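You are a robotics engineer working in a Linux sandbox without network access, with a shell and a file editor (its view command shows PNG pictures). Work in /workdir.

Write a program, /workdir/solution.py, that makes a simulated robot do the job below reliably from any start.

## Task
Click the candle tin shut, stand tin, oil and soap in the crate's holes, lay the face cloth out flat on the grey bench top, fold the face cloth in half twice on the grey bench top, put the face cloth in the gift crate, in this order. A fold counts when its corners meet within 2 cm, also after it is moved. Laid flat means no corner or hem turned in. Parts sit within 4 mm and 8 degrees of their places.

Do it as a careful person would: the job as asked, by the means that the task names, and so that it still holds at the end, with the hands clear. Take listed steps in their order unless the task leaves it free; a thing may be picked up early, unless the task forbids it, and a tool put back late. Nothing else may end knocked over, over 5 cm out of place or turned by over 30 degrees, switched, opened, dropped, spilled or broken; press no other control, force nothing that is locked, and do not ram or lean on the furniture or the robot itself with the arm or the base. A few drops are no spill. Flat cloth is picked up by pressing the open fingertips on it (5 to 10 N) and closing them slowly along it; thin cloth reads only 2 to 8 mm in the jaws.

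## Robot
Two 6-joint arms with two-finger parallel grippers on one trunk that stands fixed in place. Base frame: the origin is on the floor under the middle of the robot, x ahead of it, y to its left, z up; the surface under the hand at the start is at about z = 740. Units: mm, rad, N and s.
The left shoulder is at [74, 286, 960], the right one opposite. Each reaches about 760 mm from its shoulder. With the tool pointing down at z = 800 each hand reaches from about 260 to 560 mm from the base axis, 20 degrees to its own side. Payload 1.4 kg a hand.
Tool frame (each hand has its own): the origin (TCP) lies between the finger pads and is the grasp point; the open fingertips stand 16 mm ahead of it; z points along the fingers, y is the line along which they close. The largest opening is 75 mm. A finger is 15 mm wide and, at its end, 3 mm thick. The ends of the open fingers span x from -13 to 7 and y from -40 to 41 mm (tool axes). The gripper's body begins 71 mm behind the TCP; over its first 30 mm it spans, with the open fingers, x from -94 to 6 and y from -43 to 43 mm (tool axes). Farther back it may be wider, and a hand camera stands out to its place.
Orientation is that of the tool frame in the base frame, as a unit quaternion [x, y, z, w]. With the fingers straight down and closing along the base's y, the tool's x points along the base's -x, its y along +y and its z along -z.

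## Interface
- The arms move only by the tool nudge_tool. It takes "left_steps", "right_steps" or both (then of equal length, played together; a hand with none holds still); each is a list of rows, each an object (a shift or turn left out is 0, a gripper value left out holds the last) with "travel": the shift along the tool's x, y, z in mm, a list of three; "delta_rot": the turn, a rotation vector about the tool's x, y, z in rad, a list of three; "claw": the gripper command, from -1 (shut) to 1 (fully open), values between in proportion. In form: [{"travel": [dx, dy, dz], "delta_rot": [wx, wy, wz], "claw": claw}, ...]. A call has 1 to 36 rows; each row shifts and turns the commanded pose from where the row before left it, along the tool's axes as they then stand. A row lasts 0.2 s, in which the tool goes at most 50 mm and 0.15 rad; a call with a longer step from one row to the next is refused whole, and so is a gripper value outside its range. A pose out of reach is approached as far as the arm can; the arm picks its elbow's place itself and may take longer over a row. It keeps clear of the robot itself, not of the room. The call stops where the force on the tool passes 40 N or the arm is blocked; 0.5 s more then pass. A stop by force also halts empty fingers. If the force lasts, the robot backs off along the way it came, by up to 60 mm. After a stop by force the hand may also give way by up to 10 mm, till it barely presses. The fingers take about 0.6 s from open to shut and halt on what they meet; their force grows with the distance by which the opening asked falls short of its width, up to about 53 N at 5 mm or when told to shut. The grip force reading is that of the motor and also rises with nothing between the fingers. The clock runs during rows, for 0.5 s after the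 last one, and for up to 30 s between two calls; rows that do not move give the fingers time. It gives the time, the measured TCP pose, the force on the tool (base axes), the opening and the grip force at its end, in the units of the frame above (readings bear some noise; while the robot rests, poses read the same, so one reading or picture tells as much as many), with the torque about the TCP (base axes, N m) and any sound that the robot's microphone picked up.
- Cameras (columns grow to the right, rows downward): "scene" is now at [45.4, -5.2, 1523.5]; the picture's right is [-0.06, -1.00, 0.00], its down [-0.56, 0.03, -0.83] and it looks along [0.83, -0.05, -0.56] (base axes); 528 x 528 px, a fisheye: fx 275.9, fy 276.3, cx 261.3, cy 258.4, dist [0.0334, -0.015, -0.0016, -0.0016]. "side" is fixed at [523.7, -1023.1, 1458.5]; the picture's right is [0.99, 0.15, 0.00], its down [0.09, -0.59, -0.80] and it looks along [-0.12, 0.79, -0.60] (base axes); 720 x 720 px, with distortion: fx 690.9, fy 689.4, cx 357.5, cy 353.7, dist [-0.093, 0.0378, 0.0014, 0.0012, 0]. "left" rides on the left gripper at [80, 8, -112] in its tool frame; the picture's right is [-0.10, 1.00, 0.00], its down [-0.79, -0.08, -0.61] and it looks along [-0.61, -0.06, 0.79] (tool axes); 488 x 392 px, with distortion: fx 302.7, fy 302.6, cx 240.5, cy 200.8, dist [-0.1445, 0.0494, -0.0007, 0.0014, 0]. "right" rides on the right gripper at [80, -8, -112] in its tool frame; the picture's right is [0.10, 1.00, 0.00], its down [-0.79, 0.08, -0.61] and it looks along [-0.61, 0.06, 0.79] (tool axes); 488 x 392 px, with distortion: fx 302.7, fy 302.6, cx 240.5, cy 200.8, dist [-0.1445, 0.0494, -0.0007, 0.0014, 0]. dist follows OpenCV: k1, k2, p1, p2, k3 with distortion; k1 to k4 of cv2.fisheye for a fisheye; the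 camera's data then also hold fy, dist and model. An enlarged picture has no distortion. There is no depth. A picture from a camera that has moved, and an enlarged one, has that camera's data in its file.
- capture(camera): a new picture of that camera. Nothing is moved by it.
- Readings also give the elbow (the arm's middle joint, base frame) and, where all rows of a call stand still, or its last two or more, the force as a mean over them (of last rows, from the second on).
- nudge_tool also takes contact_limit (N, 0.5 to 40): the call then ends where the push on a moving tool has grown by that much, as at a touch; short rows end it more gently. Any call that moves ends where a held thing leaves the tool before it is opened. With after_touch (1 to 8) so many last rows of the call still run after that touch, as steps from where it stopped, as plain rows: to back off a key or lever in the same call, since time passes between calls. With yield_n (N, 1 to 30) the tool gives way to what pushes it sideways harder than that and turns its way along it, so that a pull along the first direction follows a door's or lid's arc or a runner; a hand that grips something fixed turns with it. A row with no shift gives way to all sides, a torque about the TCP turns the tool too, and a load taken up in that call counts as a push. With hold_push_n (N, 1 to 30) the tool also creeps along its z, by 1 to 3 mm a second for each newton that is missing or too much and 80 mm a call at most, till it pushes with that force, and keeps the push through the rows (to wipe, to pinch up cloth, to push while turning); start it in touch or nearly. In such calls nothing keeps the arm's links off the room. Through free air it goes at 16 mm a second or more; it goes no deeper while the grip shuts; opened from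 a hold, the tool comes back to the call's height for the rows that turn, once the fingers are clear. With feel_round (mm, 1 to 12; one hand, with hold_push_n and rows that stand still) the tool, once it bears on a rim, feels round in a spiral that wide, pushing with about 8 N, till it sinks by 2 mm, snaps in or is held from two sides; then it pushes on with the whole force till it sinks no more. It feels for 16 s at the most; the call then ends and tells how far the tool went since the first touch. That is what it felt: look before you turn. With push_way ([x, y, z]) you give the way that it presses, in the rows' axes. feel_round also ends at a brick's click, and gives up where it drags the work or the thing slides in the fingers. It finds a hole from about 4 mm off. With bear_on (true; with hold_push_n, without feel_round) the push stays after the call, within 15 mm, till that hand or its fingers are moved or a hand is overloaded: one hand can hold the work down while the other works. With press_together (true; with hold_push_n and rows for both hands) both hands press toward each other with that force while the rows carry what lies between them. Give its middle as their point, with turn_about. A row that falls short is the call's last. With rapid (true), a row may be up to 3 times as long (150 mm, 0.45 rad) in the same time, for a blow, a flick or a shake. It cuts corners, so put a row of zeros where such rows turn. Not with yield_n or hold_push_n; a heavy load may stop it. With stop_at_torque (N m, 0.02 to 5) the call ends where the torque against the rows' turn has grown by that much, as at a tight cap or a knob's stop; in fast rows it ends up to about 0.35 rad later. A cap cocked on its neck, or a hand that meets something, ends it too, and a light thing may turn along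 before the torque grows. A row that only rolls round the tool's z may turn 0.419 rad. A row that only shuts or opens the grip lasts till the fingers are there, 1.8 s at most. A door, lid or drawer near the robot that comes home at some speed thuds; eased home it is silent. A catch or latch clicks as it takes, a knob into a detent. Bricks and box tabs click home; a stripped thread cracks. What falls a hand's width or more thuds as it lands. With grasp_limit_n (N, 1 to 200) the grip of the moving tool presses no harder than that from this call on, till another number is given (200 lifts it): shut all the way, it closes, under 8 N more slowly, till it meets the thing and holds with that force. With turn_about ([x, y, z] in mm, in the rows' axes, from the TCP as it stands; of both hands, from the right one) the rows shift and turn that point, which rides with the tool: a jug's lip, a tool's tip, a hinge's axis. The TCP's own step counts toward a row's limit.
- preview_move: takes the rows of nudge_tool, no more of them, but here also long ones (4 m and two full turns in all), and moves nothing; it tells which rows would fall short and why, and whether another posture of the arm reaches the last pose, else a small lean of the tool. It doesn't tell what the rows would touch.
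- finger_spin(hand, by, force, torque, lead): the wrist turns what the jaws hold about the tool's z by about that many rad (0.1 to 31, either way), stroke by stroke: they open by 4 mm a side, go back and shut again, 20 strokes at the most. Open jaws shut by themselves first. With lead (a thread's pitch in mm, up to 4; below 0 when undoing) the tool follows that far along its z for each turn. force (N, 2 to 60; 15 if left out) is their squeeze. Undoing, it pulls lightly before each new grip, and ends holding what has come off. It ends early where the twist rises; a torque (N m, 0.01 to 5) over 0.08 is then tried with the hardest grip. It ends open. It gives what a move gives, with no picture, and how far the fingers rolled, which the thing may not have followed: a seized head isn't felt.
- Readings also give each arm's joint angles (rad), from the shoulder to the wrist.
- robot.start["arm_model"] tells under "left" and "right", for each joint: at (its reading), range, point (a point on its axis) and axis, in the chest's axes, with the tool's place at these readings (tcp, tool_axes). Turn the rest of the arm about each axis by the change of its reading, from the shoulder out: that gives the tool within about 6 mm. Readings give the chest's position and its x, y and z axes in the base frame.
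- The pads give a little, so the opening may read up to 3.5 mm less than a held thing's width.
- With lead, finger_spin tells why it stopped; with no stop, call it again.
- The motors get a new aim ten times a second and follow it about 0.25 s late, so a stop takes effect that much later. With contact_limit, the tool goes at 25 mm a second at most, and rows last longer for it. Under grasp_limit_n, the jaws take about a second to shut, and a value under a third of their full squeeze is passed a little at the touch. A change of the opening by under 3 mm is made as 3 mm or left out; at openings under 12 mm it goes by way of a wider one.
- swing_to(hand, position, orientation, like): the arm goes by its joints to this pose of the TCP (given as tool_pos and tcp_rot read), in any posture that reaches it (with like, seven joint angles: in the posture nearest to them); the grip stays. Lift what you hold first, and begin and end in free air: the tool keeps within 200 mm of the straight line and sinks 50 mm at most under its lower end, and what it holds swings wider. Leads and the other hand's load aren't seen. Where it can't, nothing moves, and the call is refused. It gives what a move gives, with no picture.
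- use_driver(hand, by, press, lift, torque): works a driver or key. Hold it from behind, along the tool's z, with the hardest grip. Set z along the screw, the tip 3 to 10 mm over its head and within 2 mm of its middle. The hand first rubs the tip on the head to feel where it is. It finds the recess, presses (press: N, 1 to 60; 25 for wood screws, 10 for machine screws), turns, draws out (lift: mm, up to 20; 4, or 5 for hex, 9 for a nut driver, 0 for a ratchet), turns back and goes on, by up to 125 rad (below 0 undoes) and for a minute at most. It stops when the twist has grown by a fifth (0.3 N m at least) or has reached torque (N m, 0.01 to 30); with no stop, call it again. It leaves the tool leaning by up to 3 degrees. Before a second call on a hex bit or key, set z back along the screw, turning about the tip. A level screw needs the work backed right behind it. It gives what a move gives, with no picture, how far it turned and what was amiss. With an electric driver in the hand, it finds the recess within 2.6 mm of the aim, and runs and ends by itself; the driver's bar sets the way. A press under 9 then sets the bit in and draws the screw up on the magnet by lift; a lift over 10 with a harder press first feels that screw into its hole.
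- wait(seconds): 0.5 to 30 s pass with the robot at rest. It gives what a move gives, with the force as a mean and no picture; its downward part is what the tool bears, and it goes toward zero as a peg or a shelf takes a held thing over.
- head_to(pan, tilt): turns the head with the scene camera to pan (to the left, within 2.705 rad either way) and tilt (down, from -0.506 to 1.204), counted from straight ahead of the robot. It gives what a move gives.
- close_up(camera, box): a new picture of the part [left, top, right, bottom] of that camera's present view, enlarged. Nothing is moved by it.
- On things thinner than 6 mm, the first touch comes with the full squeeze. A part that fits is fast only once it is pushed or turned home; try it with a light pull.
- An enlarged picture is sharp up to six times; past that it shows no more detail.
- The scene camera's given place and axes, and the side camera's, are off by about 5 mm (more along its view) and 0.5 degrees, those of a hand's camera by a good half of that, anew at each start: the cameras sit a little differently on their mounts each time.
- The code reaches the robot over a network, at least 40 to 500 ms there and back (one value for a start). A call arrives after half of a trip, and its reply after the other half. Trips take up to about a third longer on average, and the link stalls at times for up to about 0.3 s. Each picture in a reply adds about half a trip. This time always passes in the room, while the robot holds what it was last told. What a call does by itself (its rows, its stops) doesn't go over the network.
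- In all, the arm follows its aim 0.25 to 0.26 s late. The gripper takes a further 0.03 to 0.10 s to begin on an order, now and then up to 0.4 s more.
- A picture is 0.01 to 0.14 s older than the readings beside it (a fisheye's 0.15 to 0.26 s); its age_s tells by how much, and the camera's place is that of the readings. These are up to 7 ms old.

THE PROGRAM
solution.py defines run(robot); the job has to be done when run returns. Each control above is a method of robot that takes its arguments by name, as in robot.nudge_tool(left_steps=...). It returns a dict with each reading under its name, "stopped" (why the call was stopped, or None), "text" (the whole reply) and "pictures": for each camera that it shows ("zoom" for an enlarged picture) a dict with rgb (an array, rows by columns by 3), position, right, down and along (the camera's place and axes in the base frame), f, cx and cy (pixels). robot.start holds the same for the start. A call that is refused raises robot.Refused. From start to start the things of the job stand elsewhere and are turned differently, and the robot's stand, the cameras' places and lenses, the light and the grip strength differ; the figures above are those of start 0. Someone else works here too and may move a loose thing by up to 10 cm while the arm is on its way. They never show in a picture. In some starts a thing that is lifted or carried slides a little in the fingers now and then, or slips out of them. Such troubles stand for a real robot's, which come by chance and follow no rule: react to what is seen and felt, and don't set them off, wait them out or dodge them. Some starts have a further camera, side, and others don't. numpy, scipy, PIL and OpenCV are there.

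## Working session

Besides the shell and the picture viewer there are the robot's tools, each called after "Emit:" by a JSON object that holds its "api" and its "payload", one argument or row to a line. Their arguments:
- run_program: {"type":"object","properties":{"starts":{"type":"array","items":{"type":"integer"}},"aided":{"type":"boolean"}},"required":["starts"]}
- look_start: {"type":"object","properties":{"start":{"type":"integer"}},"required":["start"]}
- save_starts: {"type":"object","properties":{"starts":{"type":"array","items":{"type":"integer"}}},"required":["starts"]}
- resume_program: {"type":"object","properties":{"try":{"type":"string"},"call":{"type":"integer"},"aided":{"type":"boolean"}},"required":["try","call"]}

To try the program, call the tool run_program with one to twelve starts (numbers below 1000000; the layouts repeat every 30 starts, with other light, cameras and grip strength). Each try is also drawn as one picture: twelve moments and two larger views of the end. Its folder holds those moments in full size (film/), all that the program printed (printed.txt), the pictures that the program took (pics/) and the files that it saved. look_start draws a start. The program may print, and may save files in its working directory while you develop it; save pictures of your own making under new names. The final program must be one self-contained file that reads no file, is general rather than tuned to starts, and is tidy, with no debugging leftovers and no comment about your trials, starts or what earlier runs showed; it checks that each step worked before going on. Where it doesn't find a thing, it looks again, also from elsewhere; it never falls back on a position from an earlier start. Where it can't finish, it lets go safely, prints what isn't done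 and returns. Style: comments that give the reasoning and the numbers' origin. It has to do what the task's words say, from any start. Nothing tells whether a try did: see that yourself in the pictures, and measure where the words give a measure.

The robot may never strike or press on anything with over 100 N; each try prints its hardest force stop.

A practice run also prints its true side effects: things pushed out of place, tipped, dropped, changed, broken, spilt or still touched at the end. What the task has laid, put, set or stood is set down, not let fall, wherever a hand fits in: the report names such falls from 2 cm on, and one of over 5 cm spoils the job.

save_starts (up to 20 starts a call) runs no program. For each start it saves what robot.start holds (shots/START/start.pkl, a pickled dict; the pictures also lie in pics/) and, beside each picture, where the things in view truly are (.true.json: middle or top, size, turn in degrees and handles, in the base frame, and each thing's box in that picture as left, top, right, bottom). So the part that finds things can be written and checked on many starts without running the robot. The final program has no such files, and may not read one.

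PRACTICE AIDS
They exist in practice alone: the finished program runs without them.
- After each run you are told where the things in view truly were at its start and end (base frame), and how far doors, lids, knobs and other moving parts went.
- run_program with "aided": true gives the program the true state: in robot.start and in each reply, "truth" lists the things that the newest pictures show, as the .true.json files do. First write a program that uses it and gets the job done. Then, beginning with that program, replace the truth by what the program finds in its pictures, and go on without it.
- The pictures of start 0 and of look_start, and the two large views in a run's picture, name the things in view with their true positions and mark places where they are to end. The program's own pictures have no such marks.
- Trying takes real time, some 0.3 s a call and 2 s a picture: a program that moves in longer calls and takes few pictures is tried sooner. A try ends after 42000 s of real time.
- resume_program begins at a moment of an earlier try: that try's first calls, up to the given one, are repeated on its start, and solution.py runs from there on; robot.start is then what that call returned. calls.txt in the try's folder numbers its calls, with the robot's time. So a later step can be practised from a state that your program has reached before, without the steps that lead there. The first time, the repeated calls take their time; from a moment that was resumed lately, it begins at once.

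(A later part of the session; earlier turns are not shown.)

```bash
cd /workdir && cat src/20_camera.py
```

```text
# ----------------------------------------------------------------- cameras
# Hue range (degrees) and least strength of each colour, in log-chroma about the bench's grey:
# that takes out the cameras' casts and the shading.
COLOURS = {"pink": (-25, 12, 0.2), "copper": (14, 44, 0.3), "wood": (30, 56, 0.25),
           "dark copper": (14, 31, 0.4), "green": (58, 125, 0.16), "blue": (-165, -110, 0.3)}


def camera_pose(picture):
    return pose(picture["position"], np.array([picture["right"], picture["down"], picture["along"]], float).T)


def depth_in(mask):
    """Each pixel's distance from the outside of a mask."""
    return cv2.distanceTransform(mask.astype(np.uint8), cv2.DIST_L2, 5)


def grown(mask, pixels):
    return depth_in(~mask) <= pixels


def blobs(mask):
    """The connected parts of a mask as (area, centre, label), largest first, and the labels' image."""
    n, labels, stats, centres = cv2.connectedComponentsWithStats(mask.astype(np.uint8))
    return sorted([(stats[i, 4], centres[i], i) for i in range(1, n)], key=lambda b: -b[0]), labels


def painted(outlines, shape):
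    mask = np.zeros(shape, np.uint8)
    for corners in outlines:
        hull = cv2.convexHull(np.clip(corners, -2e4, 2e4).astype(np.float32))
        cv2.fillConvexPoly(mask, np.round(hull * 8).astype(np.int32), 1, shift=3)
    return mask > 0


class View:
    """A picture with the true pose T of its camera, whose axes are right, down and along.
    `screens` are convex bodies, each given by its corners, that hide what lies behind them."""

    def __init__(self, picture, T, bench=None, screens=()):
        self.rgb = np.asarray(picture["rgb"], np.float32)
        self.shape, self.size = self.rgb.shape[:2], np.array(self.rgb.shape[1::-1])
        self.focal = np.array([picture["f"], picture.get("fy", picture["f"])], float)
        self.centre = np.array([picture["cx"], picture["cy"]]) - 0.5       # from a pixel's corner to its middle
        self.fisheye = picture.get("model") == "fisheye"
        k = np.asarray(picture.get("dist", np.zeros(5)), float)
        self.radial = np.r_[k[[3, 2, 1, 0]] if self.fisheye else k[[4, 1, 0]], 1]
        self.tangential = np.zeros(2) if self.fisheye else k[[3, 2]]
        self.T, self.bench, self.screens = T, bench, list(screens)

    @property
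    def eye(self):
        return self.T[:3, 3]

    def distort(self, xy):
        r2 = np.minimum((xy ** 2).sum(-1, keepdims=True), 2.5)      # the polynomial holds only so far out
        return xy * (np.polyval(self.radial, r2) + 2 * (xy @ self.tangential)[..., None]) + self.tangential * r2

    def pixels(self, points):
        local = (np.asarray(points, float) - self.eye) @ self.T[:3, :3]
        if self.fisheye:
            xy = unit(local[..., :2]) * np.arctan2(norm(local[..., :2]), local[..., 2])[..., None]
        else:
            xy = local[..., :2] / np.maximum(local[..., 2:], 1.0)
        return self.distort(xy) * self.focal + self.centre

    def rays(self, pixels):
        seen = (np.asarray(pixels, float) - self.centre) / self.focal
        xy = seen.copy()
        for _ in range(8):
            xy += seen - self.distort(xy)
        local = at_height(unit(xy) * np.sin(norm(xy))[..., None], np.cos(norm(xy))) if self.fisheye \
            else unit(at_height(xy, 1.0))
        return local @ self.T[:3, :3].T

    def on_level(self, pixels, z):
        rays = self.rays(pixels)
        return self.eye + rays * (z - self.eye[2]) / np.minimum(rays[..., 2:], -1e-2)

    def scale(self, point):
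        """Pixels per mm at a point."""
        return min(norm(self.pixels(point + self.T[:3, 0]) - self.pixels(point)), self.focal[0] / 50)

    def box(self, point, half):
        """The part of the picture, of the picture's own shape, with `half` mm to both sides of a point."""
        reach = min(half * self.scale(point) / self.size[0], 0.49) * self.size
        centre = np.clip(self.pixels(point), reach + 1, self.size - reach - 1)
        return np.r_[centre - reach, centre + reach]

    def within(self, pixels, margin=3):
        return ((pixels >= margin) & (pixels <= self.size - 1 - margin)).all(-1)

    def sample(self, image, pixels):
        grid = pixels.reshape(-1, pixels.shape[-2], 2).astype(np.float32)
        values = cv2.remap(np.asarray(image, np.float32), grid[..., 0], grid[..., 1], cv2.INTER_LINEAR,
                           borderMode=cv2.BORDER_REPLICATE)
        return values.reshape(pixels.shape[:-1] + image.shape[2:])

    def silhouette(self, bodies):
        return painted([self.pixels(corners) for corners in bodies], self.shape)

    def over_bench(self, margin):
        """The mask of the pixels that look at the bench top, widened by `margin` mm."""
        if self.bench is None:
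            return np.ones(self.shape, bool)
        n = self.size // 4
        grid = np.stack(np.meshgrid(np.arange(n[0]), np.arange(n[1])), -1) * 4 + 1.5
        beyond = (abs(apply(inv(self.bench), self.on_level(grid, TABLE))[..., :2]) - BENCH).max(-1)
        return cv2.resize(beyond.astype(np.float32), tuple(self.size)) < margin

    @cached_property
    def screened(self):
        return grown(self.silhouette(self.screens), 4)

    @cached_property
    def tones(self):
        """Hue, strength of colour and lightness, each against the bench's grey."""
        smooth = cv2.GaussianBlur(self.rgb, (0, 0), 0.8)
        r, g, b = np.moveaxis(np.log(smooth + 8), -1, 0)
        chroma, light = np.dstack([r - (g + b) / 2, 0.866 * (g - b)]), smooth.mean(2)
        dull = (norm(chroma) < 0.25) & (light > 50) & (light < 175)
        top = dull & self.over_bench(-10) & ~self.screened
        dull = top if top.sum() > 1500 else dull
        if dull.any():
            chroma, light = chroma - np.median(chroma[dull], 0), light / np.median(light[dull])
        return np.degrees(bearing(chroma)), norm(chroma), light

    def mask(self, colour):
        hue, strength, light = self.tones
        if colour == "grey":
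            found = (strength < 0.15) & (light > 0.6) & (light < 1.4)
        elif colour == "cream":
            found = (strength < 0.45) & (light > 1.5) & (hue > 20) & (hue < 130)
        else:
            low, high, least = COLOURS[colour]
            found = (hue > low) & (hue < high) & (strength > least)
        return found & ~self.screened

    def hidden(self, points, solids):
        """Which points lie outside the picture, behind a screen or behind one of the solids."""
        pixels = self.pixels(points)
        steps = np.r_[2:100:3, 100:260:10][:, None, None]       # a crate's wall is 6 mm thick
        sight = points + np.minimum(steps, norm(self.eye - points)[:, None]) * unit(self.eye - points)
        return (~self.within(pixels) | (self.sample(self.screened, pixels) > 0)
                | (distance(sight, solids).min(0) < -0.3))


# ------------------------------------------------- finding things in a view

def slide(view, evidence, bodies, reach):
    """Slides the silhouette of `bodies` by up to `reach` pixels to where the evidence (+1 for the
    thing's colour, -1 for bare bench) fills it and ends round it. Gives the shift and the score."""
    outlines = [np.clip(view.pixels(corners), -400, 900) for corners in bodies]
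    low, high = np.vstack(outlines).min(0), np.vstack(outlines).max(0)
    rim, reach = max(2, int(0.1 * (high - low).min())), int(reach) + 1
    low, high = low.astype(int) - rim - 1, high.astype(int) + rim + 2
    inside = painted([o - low for o in outlines], tuple((high - low)[::-1]))
    template = np.float32((1.5 * inside - 0.5 * grown(inside, rim)) / max(inside.sum(), 1))
    window = cv2.warpAffine(evidence.astype(np.float32), np.c_[np.eye(2), reach - low],
                            tuple(high - low + 2 * reach))
    _, score, _, at = cv2.minMaxLoc(cv2.matchTemplate(window, template, cv2.TM_CCORR))
    return np.array(at, float) - reach, score


def slide_onto(view, evidence, thing, T, reach):
    """The pose, level with T and within about `reach` mm of it, that suits the evidence best."""
    score = 0.0
    for share in (1.0, 0.25):       # twice, since the silhouette changes with the place
        middle = apply(T, thing.middle)
        shift, score = slide(view, evidence, thing.bodies(T), min(share * reach * view.scale(middle), 150))
        T = shifted(T, view.on_level(view.pixels(middle) + shift, middle[2]) - middle)
    return T, score


def edges_of(view, thing, T):
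    """Points on a thing's edges in its own frame, their directions, and which are on its outline.
    The outline runs so that the thing lies to its right in the picture."""
    spacing = max(1.2, 5 / view.scale(T[:3, 3]), thing.radius / 25)
    hulls = []
    for hull in thing.hulls:
        pixels = view.pixels(apply(T, hull)) if not view.fisheye else apply(inv(view.T) @ T, hull)
        if view.fisheye:
            pixels = 300 * pixels[:, :2] / pixels[:, 2:]
        hulls.append(hull[cv2.convexHull(pixels.astype(np.float32), returnPoints=False)[:, 0]])
    outlines = [cv2.convexHull(view.pixels(apply(T, hull)).astype(np.float32)) for hull in hulls]
    pieces = []
    for k, corners in enumerate(hulls + list(thing.lines)):
        points, ways = along_loop(corners, spacing)
        keep = np.ones(len(points), bool)
        if k < len(hulls):
            for other in outlines[:k] + outlines[k + 1:]:
                keep &= [cv2.pointPolygonTest(other, tuple(map(float, p)), False) < 0
                         for p in view.pixels(apply(T, points))]
        pieces.append((points[keep], ways[keep], np.full(keep.sum(), k < len(hulls))))
    return [np.concatenate(column) for column in zip(*pieces)]


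def edge_offsets(view, evidence, pixels, normals, outer, window):
    """How far along each normal the nearest strong edge lies, and how clear it is: where the
    evidence drops, or, without it, where the picture changes. On an outline the change of colour
    counts for more than that of lightness, which shadows and the bench's edge have too."""
    image = view.rgb if evidence is None else 60 * evidence
    steps = np.arange(-3 * window - 2, 3 * window + 2.1, 0.5)
    sideways = normals[:, ::-1] * (1, -1)
    profiles = np.mean([view.sample(image, (pixels + s * sideways)[:, None] + steps[:, None] * normals[:, None])
                        for s in (-1.5, -0.5, 0.5, 1.5)], 0)
    slope = gaussian_filter1d(profiles, 1.5, axis=1, order=1)
    if evidence is None:
        strength = norm(slope - 0.75 * outer[:, None, None] * slope.mean(-1, keepdims=True)) / np.sqrt(3)
    else:
        strength = np.maximum(-slope, 0)
    weights = strength ** 3 * np.exp(-0.5 * (steps / window) ** 2) + 1e-9
    total = weights.sum(1)
    return weights @ steps / total, total / (total + 30)        # half weight at about 2 levels a step


# A pose, the share of the visible edge points that agree with it, and its covariance.
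Fit = namedtuple("Fit", "T share covariance")


def fit_edges(view, thing, T, spread, solids=(), evidence=None, window=4.0):
    """Refines a pose until the thing's edges lie on those of the picture. `spread` tells how far
    it may shift along (mm) and turn about (rad) its own axes. The wide first rounds follow the
    outline in `evidence`."""
    spread = np.maximum(np.asarray(spread, float), 1e-5)
    centre = pose(thing.middle)

    def moved(x):
        return T @ centre @ pose(x[..., :3], rotmat(x[..., 3:])) @ inv(centre)

    x = np.zeros(6)
    windows = [w for w in (20, 13, 8, 5, 4, 3, 2.5, 2, 1.5, 1.5, 1.2, 1, 1, 1) if w <= window]
    for w in windows:
        now, rough = moved(x), evidence is not None and w > 2.5
        points, ways, outer = edges_of(view, thing, now)
        own = thing.solids(now) if thing is CRATE else []
        keep = ~view.hidden(apply(now, points), list(solids) + own) & (outer | (not rough))
        if keep.sum() < 10:
            return Fit(now, 0.0, np.diag(spread ** 2))
        points, ways, outer = points[keep], ways[keep], outer[keep]
        pixels = view.pixels(apply(now, points))
        normals = unit(view.pixels(apply(now, points + 0.1 * ways)) - pixels)[:, ::-1] * (1, -1)
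        offsets, clear = edge_offsets(view, evidence if rough else None, pixels, normals, outer, w)
        nudged = view.pixels(apply(moved(x + np.diag(spread) * 1e-3), points))
        J = ((nudged - pixels) * normals).sum(-1).T * 1e3
        step = np.zeros(6)
        for _ in range(5):
            # Neighbouring points err alike, so each counts as if it were off by the window's width.
            weights = clear / (1 + ((offsets - J @ step) / (0.5 * w)) ** 2) / w ** 2
            doubt = inv((J.T * weights) @ J + np.eye(6))
            step = doubt @ ((J.T * weights) @ offsets - x / spread)
        x += step * spread
        share = np.mean(clear * (abs(offsets - J @ step) < 0.7))
    show(view, apply(moved(x), points), thing.name, share)  #D
    return Fit(moved(x), share, doubt * spread * spread[:, None])


def plan_view(view, image, centre, half, cell, z=TABLE):
    """An image as seen from straight above: rows run along x, columns along y."""
    steps = np.arange(-half, half + cell / 2, cell)
    grid = at_height(np.stack(np.meshgrid(steps, steps, indexing="ij"), -1) + centre[:2], z)
    pixels = view.pixels(grid)
    values = view.sample(image, pixels)
    return (values.T * view.within(pixels, 0).T).T, grid


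def best_rectangle(scores, grid, half):
    """The pose of the rectangle with these half sizes that holds the most of a plan view's scores."""
    cell, middle = norm(grid[0, 1] - grid[0, 0]), (len(grid) - 1) / 2
    size = tuple(int(2 * h / cell) // 2 * 2 + 1 for h in half[::-1])
    tries = []
    for yaw in np.radians(np.arange(-90, 90, 2.0)):
        R = turn(2, yaw)[:2, :2]
        back = np.c_[R.T, middle - R.T @ (middle, middle)]
        turned = cv2.warpAffine(scores.astype(np.float32), back, scores.shape,
                                flags=cv2.WARP_INVERSE_MAP | cv2.INTER_LINEAR)
        _, score, _, at = cv2.minMaxLoc(cv2.blur(turned, size, borderType=cv2.BORDER_CONSTANT))
        tries.append((score, yaw, grid.mean((0, 1))[:2] + R @ (np.array(at[::-1]) - middle) * cell))
    score, yaw, xy = max(tries, key=lambda t: t[0])
    return standing(xy, yaw), score
```

```bash
cd /workdir && cat src/30_robot.py
```

```text
# --------------------------------------------------------------- the robot
ROW_TRAVEL, ROW_TURN, CALL_ROWS = 44.0, 0.135, 36       # a little under a row's limits
CLEARANCE = 22.0                                        # kept from everything on the way


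def slight(x):
    """The pose made of a small shift x[:3] and turn x[3:]."""
    return pose(x[..., :3], rotmat(x[..., 3:]))


def slightness(T):
    return np.concatenate([T[..., :3, 3], rotvec(T[..., :3, :3])], -1)


def between(A, B, n):
    """n poses in a straight line from A (left out) to B."""
    s = np.arange(1, n + 1)[:, None] / n
    return pose(A[:3, 3] + s * (B - A)[:3, 3], A[:3, :3] @ rotmat(s * rotvec(A[:3, :3].T @ B[:3, :3])))


def rows_needed(A, B, step):
    return np.maximum(norm((B - A)[..., :3, 3]) / step,
                      norm(rotvec(np.swapaxes(A[..., :3, :3], -1, -2) @ B[..., :3, :3])) / ROW_TURN)


def claw_for(opening):
    return float(np.clip(2 * opening / WIDE_OPEN - 1, -1, 1))


class Arm:
    """What an arm's motors read and where it truly is. The two differ by `errors`: an offset of
    each joint (6), a shift of the arm's foot (3) and a shift and turn of its camera (6)."""

    def __init__(self, name, side, start):
        self.name, self.side, self.errors = name, side, np.zeros(15)
        self.note(start)
        self.given_mount = inv(self.read) @ camera_pose(start["pictures"][name])
        self.held, self.grip = None, None       # a thing in the fingers, and its pose in the tool frame

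    def note(self, reply):
        self.read = pose(reply[self.name + "_tool_pos"], Rotation.from_quat(reply[self.name + "_tcp_rot"]).as_matrix())
        self.opening, self.force = reply[self.name + "_grip_width"], np.array(reply[self.name + "_force"])

    def true(self, read, errors):
        return shifted(forward(self.side, inverse(self.side, read) + errors[:6])[-1], errors[6:9])

    def joints(self, T):
        """The readings at which the TCP is truly at T."""
        return inverse(self.side, shifted(T, -self.errors[6:9])) - self.errors[:6]

    def at_joints(self, q):
        return shifted(forward(self.side, q + self.errors[:6])[-1], self.errors[6:9])

    @property
    def T(self):
        return self.true(self.read, self.errors)

    @property
    def mount(self):
        return self.given_mount @ slight(self.errors[9:])

    @property
    def rest(self):
        """Beside the robot, where the arm hides nothing from the head camera."""
        way = 1.4 * self.side
        return pose(arm_base(self.side) + at_height(200 * heading(way), 40), tool(way, 0.1))

    def slack(self, T):
        """How far (rad) the joints stay from their stops at T; below zero it is out of reach."""
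        q = self.joints(T)
        return np.minimum(q - JOINT_RANGE[:, 0], JOINT_RANGE[:, 1] - q).min(-1)

    def hand(self, opening=None):
        """Spheres that cover the hand and what it holds, in the tool frame."""
        spheres = hand_spheres(self.side, self.opening if opening is None else opening)
        return np.vstack([spheres, moved_spheres(self.grip, self.held.spheres())]) if self.held else spheres

    def links(self, T):
        return link_spheres(self.side, shifted(T, -self.errors[6:9])) + np.r_[self.errors[6:9], 0]

    def body(self, T, opening=None):
        return np.concatenate([self.links(T), moved_spheres(T, self.hand(opening))], -2)


class Rig:
    """The robot, and what it knows of the room: the bench, and the places of the things on it."""

    def __init__(self, robot):
        self.robot = robot
        self.arms = [Arm("left", 1, robot.start), Arm("right", -1, robot.start)]
        self.head_error, self.head_picture = np.zeros(6), None
        self.bench, self.places, self.cloth = None, {}, []
        self.time, self.truth, self.start = 0.0, robot.start.get("truth"), robot.start  #D
        DEBUG["rig"] = self  #D

    def other(self, arm):
        return self.arms[arm is self.arms[0]]

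    def note(self, reply):
        for arm in self.arms:
            arm.note(reply)
        self.time, self.reply, self.truth = reply["time_s"], reply, reply.get("truth")  #D
        return reply

    # Pictures

    def picture(self, camera, box=None):
        if box is None:
            reply = self.robot.capture(camera=camera)
        else:
            reply = self.robot.close_up(camera=camera, box=[float(b) for b in box])
        self.truth = reply.get("truth")  #D
        return reply["pictures"][camera if box is None else "zoom"]

    def head_view(self, picture):
        return View(picture, camera_pose(picture) @ slight(self.head_error), self.bench)

    def overview(self):
        self.head_picture = self.picture("scene")
        return self.head_view(self.head_picture)

    def close_view(self, point, half):
        """The head camera's enlarged picture of `half` mm all round a point."""
        return self.head_view(self.picture("scene", self.head_view(self.head_picture).box(point, half)))

    def hand_view(self, arm, box=None):
        picture = self.picture(arm.name, box)
        arm.read = camera_pose(picture) @ inv(arm.given_mount)
        return View(picture, arm.T @ arm.mount, self.bench, [apply(arm.T, h) for h in hand_hulls(arm.opening)])

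    # Room

    def furniture(self):
        x, y = BENCH
        return [solid(self.bench, (-x, x), (-y, y), (-60, 0)), self.wall()]

    def wall(self):
        """It stands right behind the bench."""
        return solid(self.bench, (BENCH[0], 900), (-2000, 2000), (-700, 900))

    def things(self, but=()):
        return [s for thing, T in self.places.items() if thing not in but for s in thing.solids(T)]

    def room(self, arm, T, opening=None, beside=None, solids=None):
        """The least gap that an arm, with its TCP at T, keeps from the room (or the given solids),
        the robot's body and the other arm (whose TCP is at `beside`)."""
        body, other = arm.body(T, opening), self.other(arm)
        solids = self.furniture() + self.things() + self.cloth if solids is None else solids
        gaps = [gap(body, solids), gap(body[..., 4:, :], OWN_BODY), gap_between(body[..., :3, :], body[..., 12:, :]),
                apart(arm, T, other, other.T if beside is None else beside, opening)]
        return np.min(gaps, 0)

    # Motion

    def play(self, tracks, claws=None, **options):
        """Takes each hand through its true poses, one a row. Tells whether the robot stopped early."""
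        steps = {}
        for arm, track in tracks.items():
            aims = np.concatenate([arm.read[None], forward(arm.side, arm.joints(np.asarray(track)))[-1]])
            moves = inv(aims[:-1]) @ aims[1:]
            steps[arm.name + "_steps"] = rows = [
                {"travel": m[:3, 3].tolist(), "delta_rot": rotvec(m[:3, :3]).tolist()} for m in moves]
            for row, claw in zip(rows, [] if claws is None else claws):
                if claw is not None:
                    row["claw"] = float(claw)
        for first in range(0, len(rows), CALL_ROWS):
            reply = self.note(self.robot.nudge_tool(
                **{key: value[first:first + CALL_ROWS] for key, value in steps.items()}, **options))
            short = [key for key in reply if "out of reach" in key]
            if reply["stopped"] or short:
                log("   stop:", (reply["stopped"] or "")[:90], short, apart(self.arms[0], self.arms[0].T, self.arms[1], self.arms[1].T))  #D
                return True
        return False

    def move(self, goals, step=ROW_TRAVEL, opening=None, rest=0, **options):
        """Takes each hand in straight lines through its goal or list of goals, `step` mm a row,
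        and lets it rest for so many rows. Tells whether the robot stopped early."""
        ways = {arm: np.concatenate([arm.T[None], np.reshape(goal, (-1, 4, 4))]) for arm, goal in goals.items()}
        counts = np.ceil(np.max([rows_needed(w[:-1], w[1:], step) for w in ways.values()], 0) + 1e-6).astype(int)
        tracks = {arm: np.concatenate([between(A, B, n) for A, B, n in zip(w, w[1:], counts)] + [w[-1:]] * rest)
                  for arm, w in ways.items()}
        return self.play(tracks, [None if opening is None else claw_for(opening)], **options)

    def still(self, arms, claws, **options):
        """Rows that only work the fingers, or push."""
        rows = [{} if claw is None else {"claw": float(claw)} for claw in claws]
        return self.note(self.robot.nudge_tool(**{arm.name + "_steps": rows for arm in arms}, **options))

    def route(self, arm, start, goal, opening, beside):
        """Joint angles that lead to a goal, clear of everything; the shortest of straight, raised
        and random ways, or None. Near its ends a way may be as tight as they are."""
        ends = np.array([start, goal])
        low, high = JOINT_RANGE.T
        q0, q1 = arm.joints(ends)
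        rng = np.random.default_rng(0)

        def raised(T, up):
            return np.clip(arm.joints(shifted(T, UP * up)), low + 0.05, high - 0.05)

        ways = [[q0, raised(start, a), raised(goal, b), q1] for a in (0, 40, 90, 150) for b in (0, 40, 90, 150)]
        for _ in range(80):
            a, b = raised(start, rng.uniform(0, 90)), raised(goal, rng.uniform(0, 90))
            via = a + (b - a) * rng.uniform(0.2, 0.8) + rng.normal(0, 0.3, 6) - (0, 0.3, 0, 0, 0, 0)
            ways.append([q0, a, np.clip(via, low + 0.05, high - 0.05), b, q1])
        tight = np.minimum(self.room(arm, ends, opening, beside), CLEARANCE) - 2
        fallback, shortfall = None, CLEARANCE / 2
        for way in sorted(ways, key=lambda w: norm(np.diff(w, axis=0) * (3, 3, 2, 1, 1, 1)).sum()):
            fine = np.vstack([np.linspace(a, b, int(abs(b - a).max() / 0.02) + 2) for a, b in zip(way, way[1:])])
            T = arm.at_joints(fine[::2])
            wanted = (tight[:, None] + 0.3 * norm(T[:, :3, 3] - ends[:, None, :3, 3])).min(0)
            room = self.room(arm, T, opening, beside)
            short = (np.minimum(wanted, CLEARANCE) - room).max()
            if short <= 0:
                return fine
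            if short < shortfall and room.min() >= min(tight.min(), CLEARANCE / 2):
                fallback, shortfall = fine, short
        return fallback

    def timed(self, arm, q, rows=0, step=ROW_TRAVEL):
        """One pose a row along joint angles, over at least so many rows."""
        T = arm.at_joints(q)
        gone = np.r_[0, np.cumsum(rows_needed(T[:-1], T[1:], step) + 1e-9)]
        at = np.linspace(0, gone[-1], max(rows, int(gone[-1]) + 1) + 1)[1:]
        return arm.at_joints(np.stack([np.interp(at, gone, column) for column in q.T], -1))

    def together(self, goals, opening, step):
        """Tracks on which both hands go to their goals at once, or None."""
        ways = {arm: self.route(arm, arm.T, T, opening, self.other(arm).rest) for arm, T in goals.items()}
        if any(q is None for q in ways.values()):
            return None
        rows = max(len(self.timed(arm, q, 0, step)) for arm, q in ways.items())
        (a, A), (b, B) = tracks = [(arm, self.timed(arm, q, rows, step)) for arm, q in ways.items()]
        gaps = apart(a, np.r_[a.T[None], A], b, np.r_[b.T[None], B], opening)
        return [dict(tracks)] if gaps.min() > min(CLEARANCE, gaps[0] - 3, gaps[-1] - 3) else None

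    def in_turn(self, legs, opening, step):
        """Tracks for a list of (arm, goal), one after the other, or None."""
        at, batches = {arm: arm.T for arm in self.arms}, []
        for arm, goal in legs:
            other = self.other(arm)
            if apart(arm, goal, other, at[other], opening) < 3:
                return None
            q = self.route(arm, at[arm], goal, opening, at[other])
            if q is None:
                return None
            at[arm] = goal
            batches.append({arm: self.timed(arm, q, 0, step)})
        return batches

    def travel(self, goals, opening=None, step=ROW_TRAVEL):
        """Takes hands to their goals through free air: together where they keep apart, else in
        turn, and with a hand that is in the way sent to its rest first."""
        goals = {arm: T for arm, T in goals.items() if rows_needed(arm.T, T, step) > 0.3 or opening is not None}
        if not goals:
            return
        width = max([arm.opening for arm in goals] + [opening or 0])
        orders = [list(legs) for legs in permutations(goals.items())]
        orders += [[(self.other(legs[0][0]), self.other(legs[0][0]).rest)] + legs for legs in orders]
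        batches = self.together(goals, width, step) if len(goals) == 2 else None
        for legs in orders:
            batches = batches or self.in_turn(legs, width, step)
        if not batches:
            raise Trouble("no clear way for the arms")
        for tracks in batches:
            if self.play(tracks, [claw_for(opening)] if opening is not None and set(tracks) <= set(goals) else None):
                raise Trouble("an arm was stopped on its way")

    def park(self, *arms):
        self.travel({arm: arm.rest for arm in arms or self.arms})


def apart(a, A, b, B, opening=None):
    """The gap between two arms with their TCPs at A and B. Their links count as 25 mm thicker,
    since the robot itself halts arms that come near each other."""
    def body(arm, T, hand):
        return np.concatenate([arm.links(T) + (0, 0, 0, 12.5), moved_spheres(T, hand)], -2)

    shape = np.broadcast_shapes(A.shape, B.shape)
    A, B = (np.broadcast_to(T, shape).reshape(-1, 4, 4) for T in (A, B))
    rough = np.array([(-15, 0, -35, 95), (-50, 0, -100, 75), (65, 0, -118, 48)])
    gaps = gap_between(body(a, A, rough), body(b, B, rough))
    for i in np.nonzero(gaps < CLEARANCE)[0]:
        gaps[i] = gap_between(body(a, A[i], a.hand(opening)), body(b, B[i], b.hand(opening)))
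    return gaps.reshape(shape[:-2])
```

```bash
cd /workdir && cat src/40_survey.py src/55_cloth_sight.py
```

```text
# ------------------------------------------------- the room and calibration
HEAD_PAN, HEAD_TILT = -0.15, 1.0    # the fisheye then takes in all that the arms can reach
FINGER_APEX = np.array([[5.0, -39.0, 15.5], [5.0, 39.0, 15.5]])     # of the open hand, as its camera sees it
# How far off things may be, from the task's figures: joints (the wrist's most), an arm's foot,
# a hand camera's mount, the head camera's mount.
ARM_SPREAD = np.r_[np.radians([1, 1, 1, 3, 3, 3]), 7, 7, 7, 3, 3, 3, np.radians([0.3, 0.3, 0.3])]
HEAD_SPREAD = np.r_[7, 7, 10, np.radians([0.6, 0.6, 0.6])]
ARM_PLAY = np.r_[0.7, 0.7, 0.7, np.radians([0.12, 0.12, 0.12])]     # what no constant error explains
LEVEL = np.array([15, 15, 0, 0, 0, 0.1])        # how a thing that stands on the bench may be off
ANYHOW = np.array([25, 25, 25, 0.08, 0.08, 0.1])


def find_bench(view):
    """The rectangle of the bench's size that holds the most of the grey found ahead of the robot."""
    ahead = np.array([450.0, 0.0])
    strength, grid = plan_view(view, view.tones[1], ahead, 900, 8.0)
    light = plan_view(view, view.tones[2], ahead, 900, 8.0)[0] + 1e-3
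    light /= np.median(light[(norm(grid[..., :2] - ahead) < 220) & (strength < 0.15)])
    grey = np.exp(-0.5 * (np.log(light) / 0.25) ** 2 - 0.5 * (strength / 0.12) ** 2)
    T, _ = best_rectangle(grey - 0.3 * (light > 1.5), grid, BENCH)
    return fit_edges(view, BENCH_TOP, T, LEVEL, OWN_BODY, window=3).T


def wood_evidence(view, margin):
    return 1.0 * (view.mask("wood") & view.over_bench(margin)) - view.mask("grey")


def find_crate(rig, spread=LEVEL):
    """The crate's pose by the head camera. Of its two ways round, the holes fit only one."""
    view = rig.overview()
    scores, grid = plan_view(view, wood_evidence(view, 25), rig.bench[:3, 3], 600, 6.0, TABLE + 25)
    T, score = best_rectangle(scores, grid, (CRATE.X, CRATE.Y))
    view = rig.close_view(T[:3, 3], 210)
    fits = [fit_edges(view, CRATE, T @ pose(0 * UP, turn(2, way)), spread, rig.things(but=[CRATE]),
                      wood_evidence(view, 40), 8) for way in (0, np.pi)]
    fit = max(fits, key=lambda fit: fit.share)
    if score < 0.3 or fit.share < 0.5:
        raise Trouble("the crate is not to be seen")
    return fit, view


def fingertip_rays(view, arm):
    """The directions, in the camera's frame, of the dark fingers' ends; zero where one isn't clear."""
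    light = cv2.GaussianBlur(view.rgb.mean(2), (0, 0), 0.6)
    rays = np.zeros((2, 3))
    for k, guess in enumerate(view.pixels(apply(arm.T, FINGER_APEX))):
        grid = guess + np.stack(np.meshgrid(np.arange(-20, 20, 0.25), np.arange(-18, 34, 0.25)), -1)
        patch = view.sample(light, grid)
        dark, behind = np.percentile(patch[-40:], 8), np.percentile(patch[:24], 10)
        found, labels = blobs(patch < dark + 0.5 * (min(behind, 3 * dark) - dark))
        rows, columns = np.nonzero(labels == found[0][2]) if found else (np.zeros(1), None)
        if behind > dark + 25 and rows.min() > 8 and rows.max() == len(patch) - 1:
            top = rows <= rows.min() + 4
            if np.ptp(columns[top]) < 32:
                rays[k] = view.rays(grid[rows.min(), int(columns[top].mean())]) @ view.T[:3, :3]
    return rays


def viewpoints(rig, arm, count):
    """Hand poses, as unlike each other as may be, from which the crate shows above the fingers."""
    rng, crate, n = np.random.default_rng(1), rig.places[CRATE], 6000
    base = arm_base(arm.side)
    way = np.clip(bearing(crate[:3, 3] - base), -0.9, 0.9) + rng.uniform(-0.9, 0.9, n)
    tcp = at_height(base[:2] + rng.uniform(220, 600, (n, 1)) * heading(way), TABLE + rng.uniform(135, 380, n))
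    T = pose(tcp, tool(bearing(crate[:3, 3] - tcp) + rng.uniform(-0.6, 0.6, n),
                       rng.uniform(-0.2, 0.8, n), rng.uniform(-0.4, 0.4, n)))
    corners = apply(inv(T @ arm.mount) @ crate, CRATE.hulls[0])
    across, down = corners[..., 0] / corners[..., 2], corners[..., 1] / corners[..., 2]
    shown = ((abs(across) < 0.75) & (down > -0.62) & (down < -0.12)).mean(1)
    T = T[(arm.slack(T) > 0.15) & (shown >= 0.75)]
    T = T[rig.room(arm, T) > 45]
    # Seen from low down, the crate's edges run together: keep the steeper half of the views.
    steep = unit((T @ arm.mount)[:, :3, 3] - crate[:3, 3])[:, 2]
    T = T[np.argsort(-steep)[:len(T) // 2]]
    if len(T) < count:
        return []
    q, chosen = arm.joints(T) * (1.5, 1, 1, 1, 1, 1), [0]
    while len(chosen) < count:
        chosen.append(np.argmax(norm(q[:, None] - q[chosen]).min(1)))
    return sorted(T[chosen], key=lambda A: -arm.side * bearing(A[:3, 3] - base))


def sight_of(view, fit, play):
    """The crate's middle in the camera's frame, and the matrix that weighs a miss of it. To the
    fit's doubt (widened, as its points err alike) comes the play of the camera's own pose."""
    seen = inv(view.T) @ fit.T @ pose(CRATE.middle)
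    shakes = slightness(inv(seen) @ slight(np.diag(play)) @ seen)
    return seen, np.linalg.cholesky(inv(20 * fit.covariance + shakes.T @ shakes)).T


def adjust(rig, head_sight, sights):
    """Finds the errors of both arms and of the head camera with which all sights of the crate
    agree. A hand's sight also holds the TCP as read and the fingertips' rays."""
    def misses(camera, seen, weight, crate):
        return (weight @ slightness(inv(camera @ seen) @ crate @ pose(CRATE.middle))[..., None]).ravel()

    def residuals(x):
        crate = rig.places[CRATE] @ slight(np.r_[x[:2], 0, 0, 0, x[2] / 100])
        out = [misses(camera_pose(rig.head_picture) @ slight(x[3:9] * HEAD_SPREAD), *head_sight, crate)]
        for arm, errors in zip(rig.arms, x[9:].reshape(2, -1) * ARM_SPREAD):
            if sights[arm]:
                reads, rays, seen, weights = map(np.array, zip(*sights[arm]))
                mount = arm.given_mount @ slight(errors[9:])
                out.append(misses(arm.true(reads, errors) @ mount, seen, weights, crate))
                out.append(((unit(apply(inv(mount), FINGER_APEX)) - rays) / 0.004)[norm(rays) > 0].ravel())
        out = np.concatenate(out)
        return np.r_[out / (1 + (out / 4) ** 2) ** 0.25, x[3:]]       # a false sight counts for less

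    x = np.r_[0, 0, 0, rig.head_error / HEAD_SPREAD, np.ravel([arm.errors / ARM_SPREAD for arm in rig.arms])]
    result = least_squares(residuals, x, method="lm", ftol=1e-5)
    x = result.x
    log("adjust: cost", result.cost, "of", len(result.fun))  #D
    DEBUG["fun"] = result.fun  #D
    rig.places[CRATE] = rig.places[CRATE] @ slight(np.r_[x[:2], 0, 0, 0, x[2] / 100])
    rig.head_error = x[3:9] * HEAD_SPREAD
    for arm, errors in zip(rig.arms, x[9:].reshape(2, -1) * ARM_SPREAD):
        arm.errors = errors
    return 2 * result.cost / len(result.fun)


def turned_onto_crate(view, T, reach):
    """The crate's pose as an uncalibrated camera sees it. Most of what is off is the wrist's
    angle, so the shift in the picture is put down to a turn about the camera."""
    middle = apply(T, CRATE.middle)
    shift, _ = slide(view, wood_evidence(view, 80), CRATE.bodies(T), reach)
    swing = rotmat(np.cross(unit(middle - view.eye), view.rays(view.pixels(middle) + shift)))
    return pose(view.eye + swing @ (T[:3, 3] - view.eye), swing @ T[:3, :3])


def calibrate(rig):
    """The hands are truly some mm and degrees from where they read, so each looks at the crate
    from several poses, as the head camera does, and the errors are worked out from that."""
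    fit, view = find_crate(rig, ANYHOW)
    head_sight, sights = sight_of(view, fit, ARM_PLAY / 5), {arm: [] for arm in rig.arms}
    rig.places[CRATE] = standing(fit.T[:2, 3], yaw_of(fit.T))
    misfit = adjust(rig, head_sight, sights)
    for arm in rig.arms:
        for goal in viewpoints(rig, arm, 5):
            rig.travel({arm: goal}, WIDE_OPEN)
            view = rig.hand_view(arm)
            rays = fingertip_rays(view, arm)
            T = turned_onto_crate(view, rig.places[CRATE], 25 if sights[arm] else 70)
            view = rig.hand_view(arm, view.box(apply(T, CRATE.middle), 210))
            fit = fit_edges(view, CRATE, T, ANYHOW, rig.things(but=[CRATE]), wood_evidence(view, 80), 13)
            log("sight", arm.name, fmt(arm.T), "crate", fmt(fit.T), fit.share, norm(rays))  #D
            if fit.share > 0.55:
                sights[arm].append((arm.read, rays) + sight_of(view, fit, ARM_PLAY))
                misfit = adjust(rig, head_sight, sights)
        rig.park(arm)
    DEBUG["sights"] = (head_sight, [sights[a] for a in rig.arms], rig.head_picture, [a.given_mount for a in rig.arms])  #D
    if misfit > 3 or min(map(len, sights.values())) < 3:
        raise Trouble("the hands' sights of the crate do not agree")


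def survey(rig):
    for arm in rig.arms:
        T = arm.rest
        rig.note(rig.robot.swing_to(hand=arm.name, position=T[:3, 3].tolist(),
                                    orientation=Rotation.from_matrix(T[:3, :3]).as_quat().tolist(),
                                    like=np.insert(arm.joints(T), 2, 0.0).tolist()))
    rig.note(rig.robot.head_to(pan=HEAD_PAN, tilt=HEAD_TILT))
    rig.note(rig.robot.wait(seconds=0.5))       # the fisheye's picture is up to 0.26 s old
    rig.bench = find_bench(rig.overview())
    calibrate(rig)
    rig.bench = find_bench(rig.overview())


# ------------------------------------------------- finding the small things

def evidence_for(rig, view, thing):
    """+1 where a pixel has the thing's colour, -1 on the bare bench, 0 where it tells nothing."""
    found = view.mask(thing.colour)
    if thing.colour == "copper":        # the crate's wood and the floor are of much the same colour
        crate = grown(view.silhouette(CRATE.bodies(rig.places[CRATE])), 2)
        found = np.where(crate, view.mask("dark copper"), found & view.over_bench(0))
    if thing in (OPEN_TIN, TIN, OIL):   # wax and labels
        found = found | (view.mask("cream") & grown(found, 25 * view.focal[0] / (view.eye[2] - TABLE))
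                         & view.over_bench(0))
    return 1.0 * (found & view.over_bench(60)) - view.mask("grey")


# -------------------------------------------------------- seeing the cloth
CLOTH = 296.0                       # the length of its side, measured lying flat
LAYER = 6.0                         # how much each layer adds to a stack's height

# A corner of the outline: its place, the directions of the two edges that leave it (the cloth lies
# anticlockwise of the first), their angle, how much it looks like a real one, and where it is on the rim.
Corner = namedtuple("Corner", "xy first second angle merit index")


def fitted_line(points):
    centre = points.mean(0)
    return centre, np.linalg.svd(points - centre, full_matrices=False)[2][0]


def crossing(a, b):
    return a[0] + a[1] * cross2(b[0] - a[0], b[1]) / (cross2(a[1], b[1]) + 1e-9)


def cloth_mask(view):
    """The cloth's pixels; they end where its colour has fallen to half."""
    pink = view.mask("pink") & view.over_bench(120)
    found, labels = blobs(cv2.morphologyEx(pink.astype(np.uint8), cv2.MORPH_OPEN, np.ones((3, 3))))
    if not found or found[0][0] < 60:
        raise Trouble("the cloth is not to be seen")
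    pink, strength = labels == found[0][2], view.tones[1]
    nearby = cv2.dilate(np.minimum(strength, np.median(strength[pink])) * pink, np.ones((5, 5)))
    found, labels = blobs(pink & (strength > 0.5 * nearby))
    return labels == found[0][2]


class Outline:
    """The cloth in plan. `rim` runs anticlockwise round it, a point every 2 mm."""

    def __init__(self, view, z=TABLE + LAYER / 2):
        self.view, self.mask = view, cloth_mask(view)
        contour = max(cv2.findContours(self.mask.astype(np.uint8), cv2.RETR_EXTERNAL, cv2.CHAIN_APPROX_NONE)[0],
                      key=len)[:, 0]
        self.whole = view.within(contour, 2).all()
        rim = view.on_level(gaussian_filter1d(contour.astype(float), 1, axis=0, mode="wrap"), z)[:, :2]
        twice = cross2(rim, np.roll(rim, -1, 0))
        self.area = abs(twice.sum()) / 2
        self.centre = twice @ (rim + np.roll(rim, -1, 0)) / (3 * twice.sum())
        self.rim = along_loop(rim if twice.sum() > 0 else rim[::-1], 2.0)[0]

    def along(self, first, last):
        return self.rim[np.arange(first, last + 1) % len(self.rim)]

    @cached_property
    def relief(self):
        """How fast the shade changes within the cloth (a share per mm); zero where it lies flat."""
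        scale = self.view.scale(at_height(self.centre, TABLE))
        inner = (depth_in(self.mask) > 3 * scale).astype(np.float32)
        shade = np.log(self.view.tones[2] + 0.05)
        shade = cv2.GaussianBlur(shade * inner, (0, 0), 2 * scale) / (cv2.GaussianBlur(inner, (0, 0), 2 * scale) + 1e-6)
        return np.hypot(*np.gradient(shade)) * scale * (depth_in(self.mask) > 5 * scale)

    def roughness(self, xy, radius):
        around = xy + np.concatenate([ring(r, 0, n=24)[:, :2] for r in np.arange(3, radius, 3)])
        return np.percentile(self.view.sample(self.relief, self.view.pixels(at_height(around, TABLE + LAYER))), 95)

    @cached_property
    def corners(self):
        """A real corner is pointed, has straight edges, and mostly lies flat; a fold's end is round."""
        ahead, behind = np.roll(self.rim, -11, 0) - self.rim, np.roll(self.rim, 11, 0) - self.rim
        bend = wrap(bearing(ahead) - bearing(-behind))
        peaks = (bend > 0.6) & (bend >= np.max([np.roll(bend, k) for k in range(-10, 11)], 0))
        found = []
        for i in np.nonzero(peaks)[0]:
            sides = [self.along(i + 4, i + 20), self.along(i - 20, i - 4)[::-1]]
            lines = [fitted_line(side) for side in sides]
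            first, second = [way * np.sign(way @ (side[-1] - side[0])) for (_, way), side in zip(lines, sides)]
            angle, apex = (bearing(second) - bearing(first)) % (2 * np.pi), crossing(*lines)
            near = self.along(i - 6, i + 6)
            point = near[np.argmin(near @ unit(first + second))]
            blunt = norm(apex - point) * np.sin(angle / 2)
            wavy = max(cross2(side - centre, way).std() for side, (centre, way) in zip(sides, lines))
            rough = self.roughness(point + 30 * unit(first + second), 28)
            merit = norm(point - self.centre) / 60 - blunt / 3 - wavy / 2 - min(rough / 0.03, 1) - 4 * max(angle - 1.7, 0)
            found.append(Corner(point + 1.5 * unit(apex - point), first, second, angle, merit, i))
            DEBUG.setdefault("feat", {})[i] = (blunt, wavy, rough)  #D
        return found

    @cached_property
    def quad(self):
        """Where on the rim its four outermost corners are, anticlockwise."""
        yaw = np.radians(cv2.minAreaRect(self.rim.astype(np.float32))[2])
        return np.argmax(heading(yaw + np.pi / 4 + np.arange(4) * np.pi / 2) @ self.rim.T, 1)

    def edge(self, first, last):
        """The rim between two of its points."""
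        return self.along(first, first + (last - first) % len(self.rim))

    @cached_property
    def edges(self):
        return [self.edge(a, b) for a, b in zip(self.quad, np.roll(self.quad, -1))]

    @cached_property
    def sides(self):
        return np.array([norm(edge[-1] - edge[0]) for edge in self.edges])

    def lies_flat(self, slack=14):
        """A corner or hem turned in, or a pleat, would shorten a side or cost area."""
        points = self.rim[self.quad]
        square = [any(norm(c.xy - p) < 8 and abs(c.angle - np.pi / 2) < 0.3 for c in self.corners) for p in points]
        return (self.whole and all(square) and self.area > 0.96 * CLOTH ** 2 and self.sides.min() > CLOTH - slack
                and abs(norm(points[0] - points[2]) - norm(points[1] - points[3])) < 2 * slack)


def look_at_cloth(rig):
    """The cloth's outline, with both arms out of the way."""
    rig.park()
    rig.note(rig.robot.wait(seconds=0.5))
    rough = Outline(rig.overview())
    low, high = rough.rim.min(0), rough.rim.max(0)
    outline = Outline(rig.close_view(at_height((low + high) / 2, TABLE), norm(rough.rim - (low + high) / 2).max() + 45))
    (x, y), size, yaw = cv2.minAreaRect(outline.rim.astype(np.float32))
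    half = np.array(size) / 2
    rig.cloth = [solid(standing((x, y), np.radians(yaw)), (-half[0], half[0]), (-half[1], half[1]), (0, 45))]
    show_cloth(rig, outline)  #D
    return outline
```

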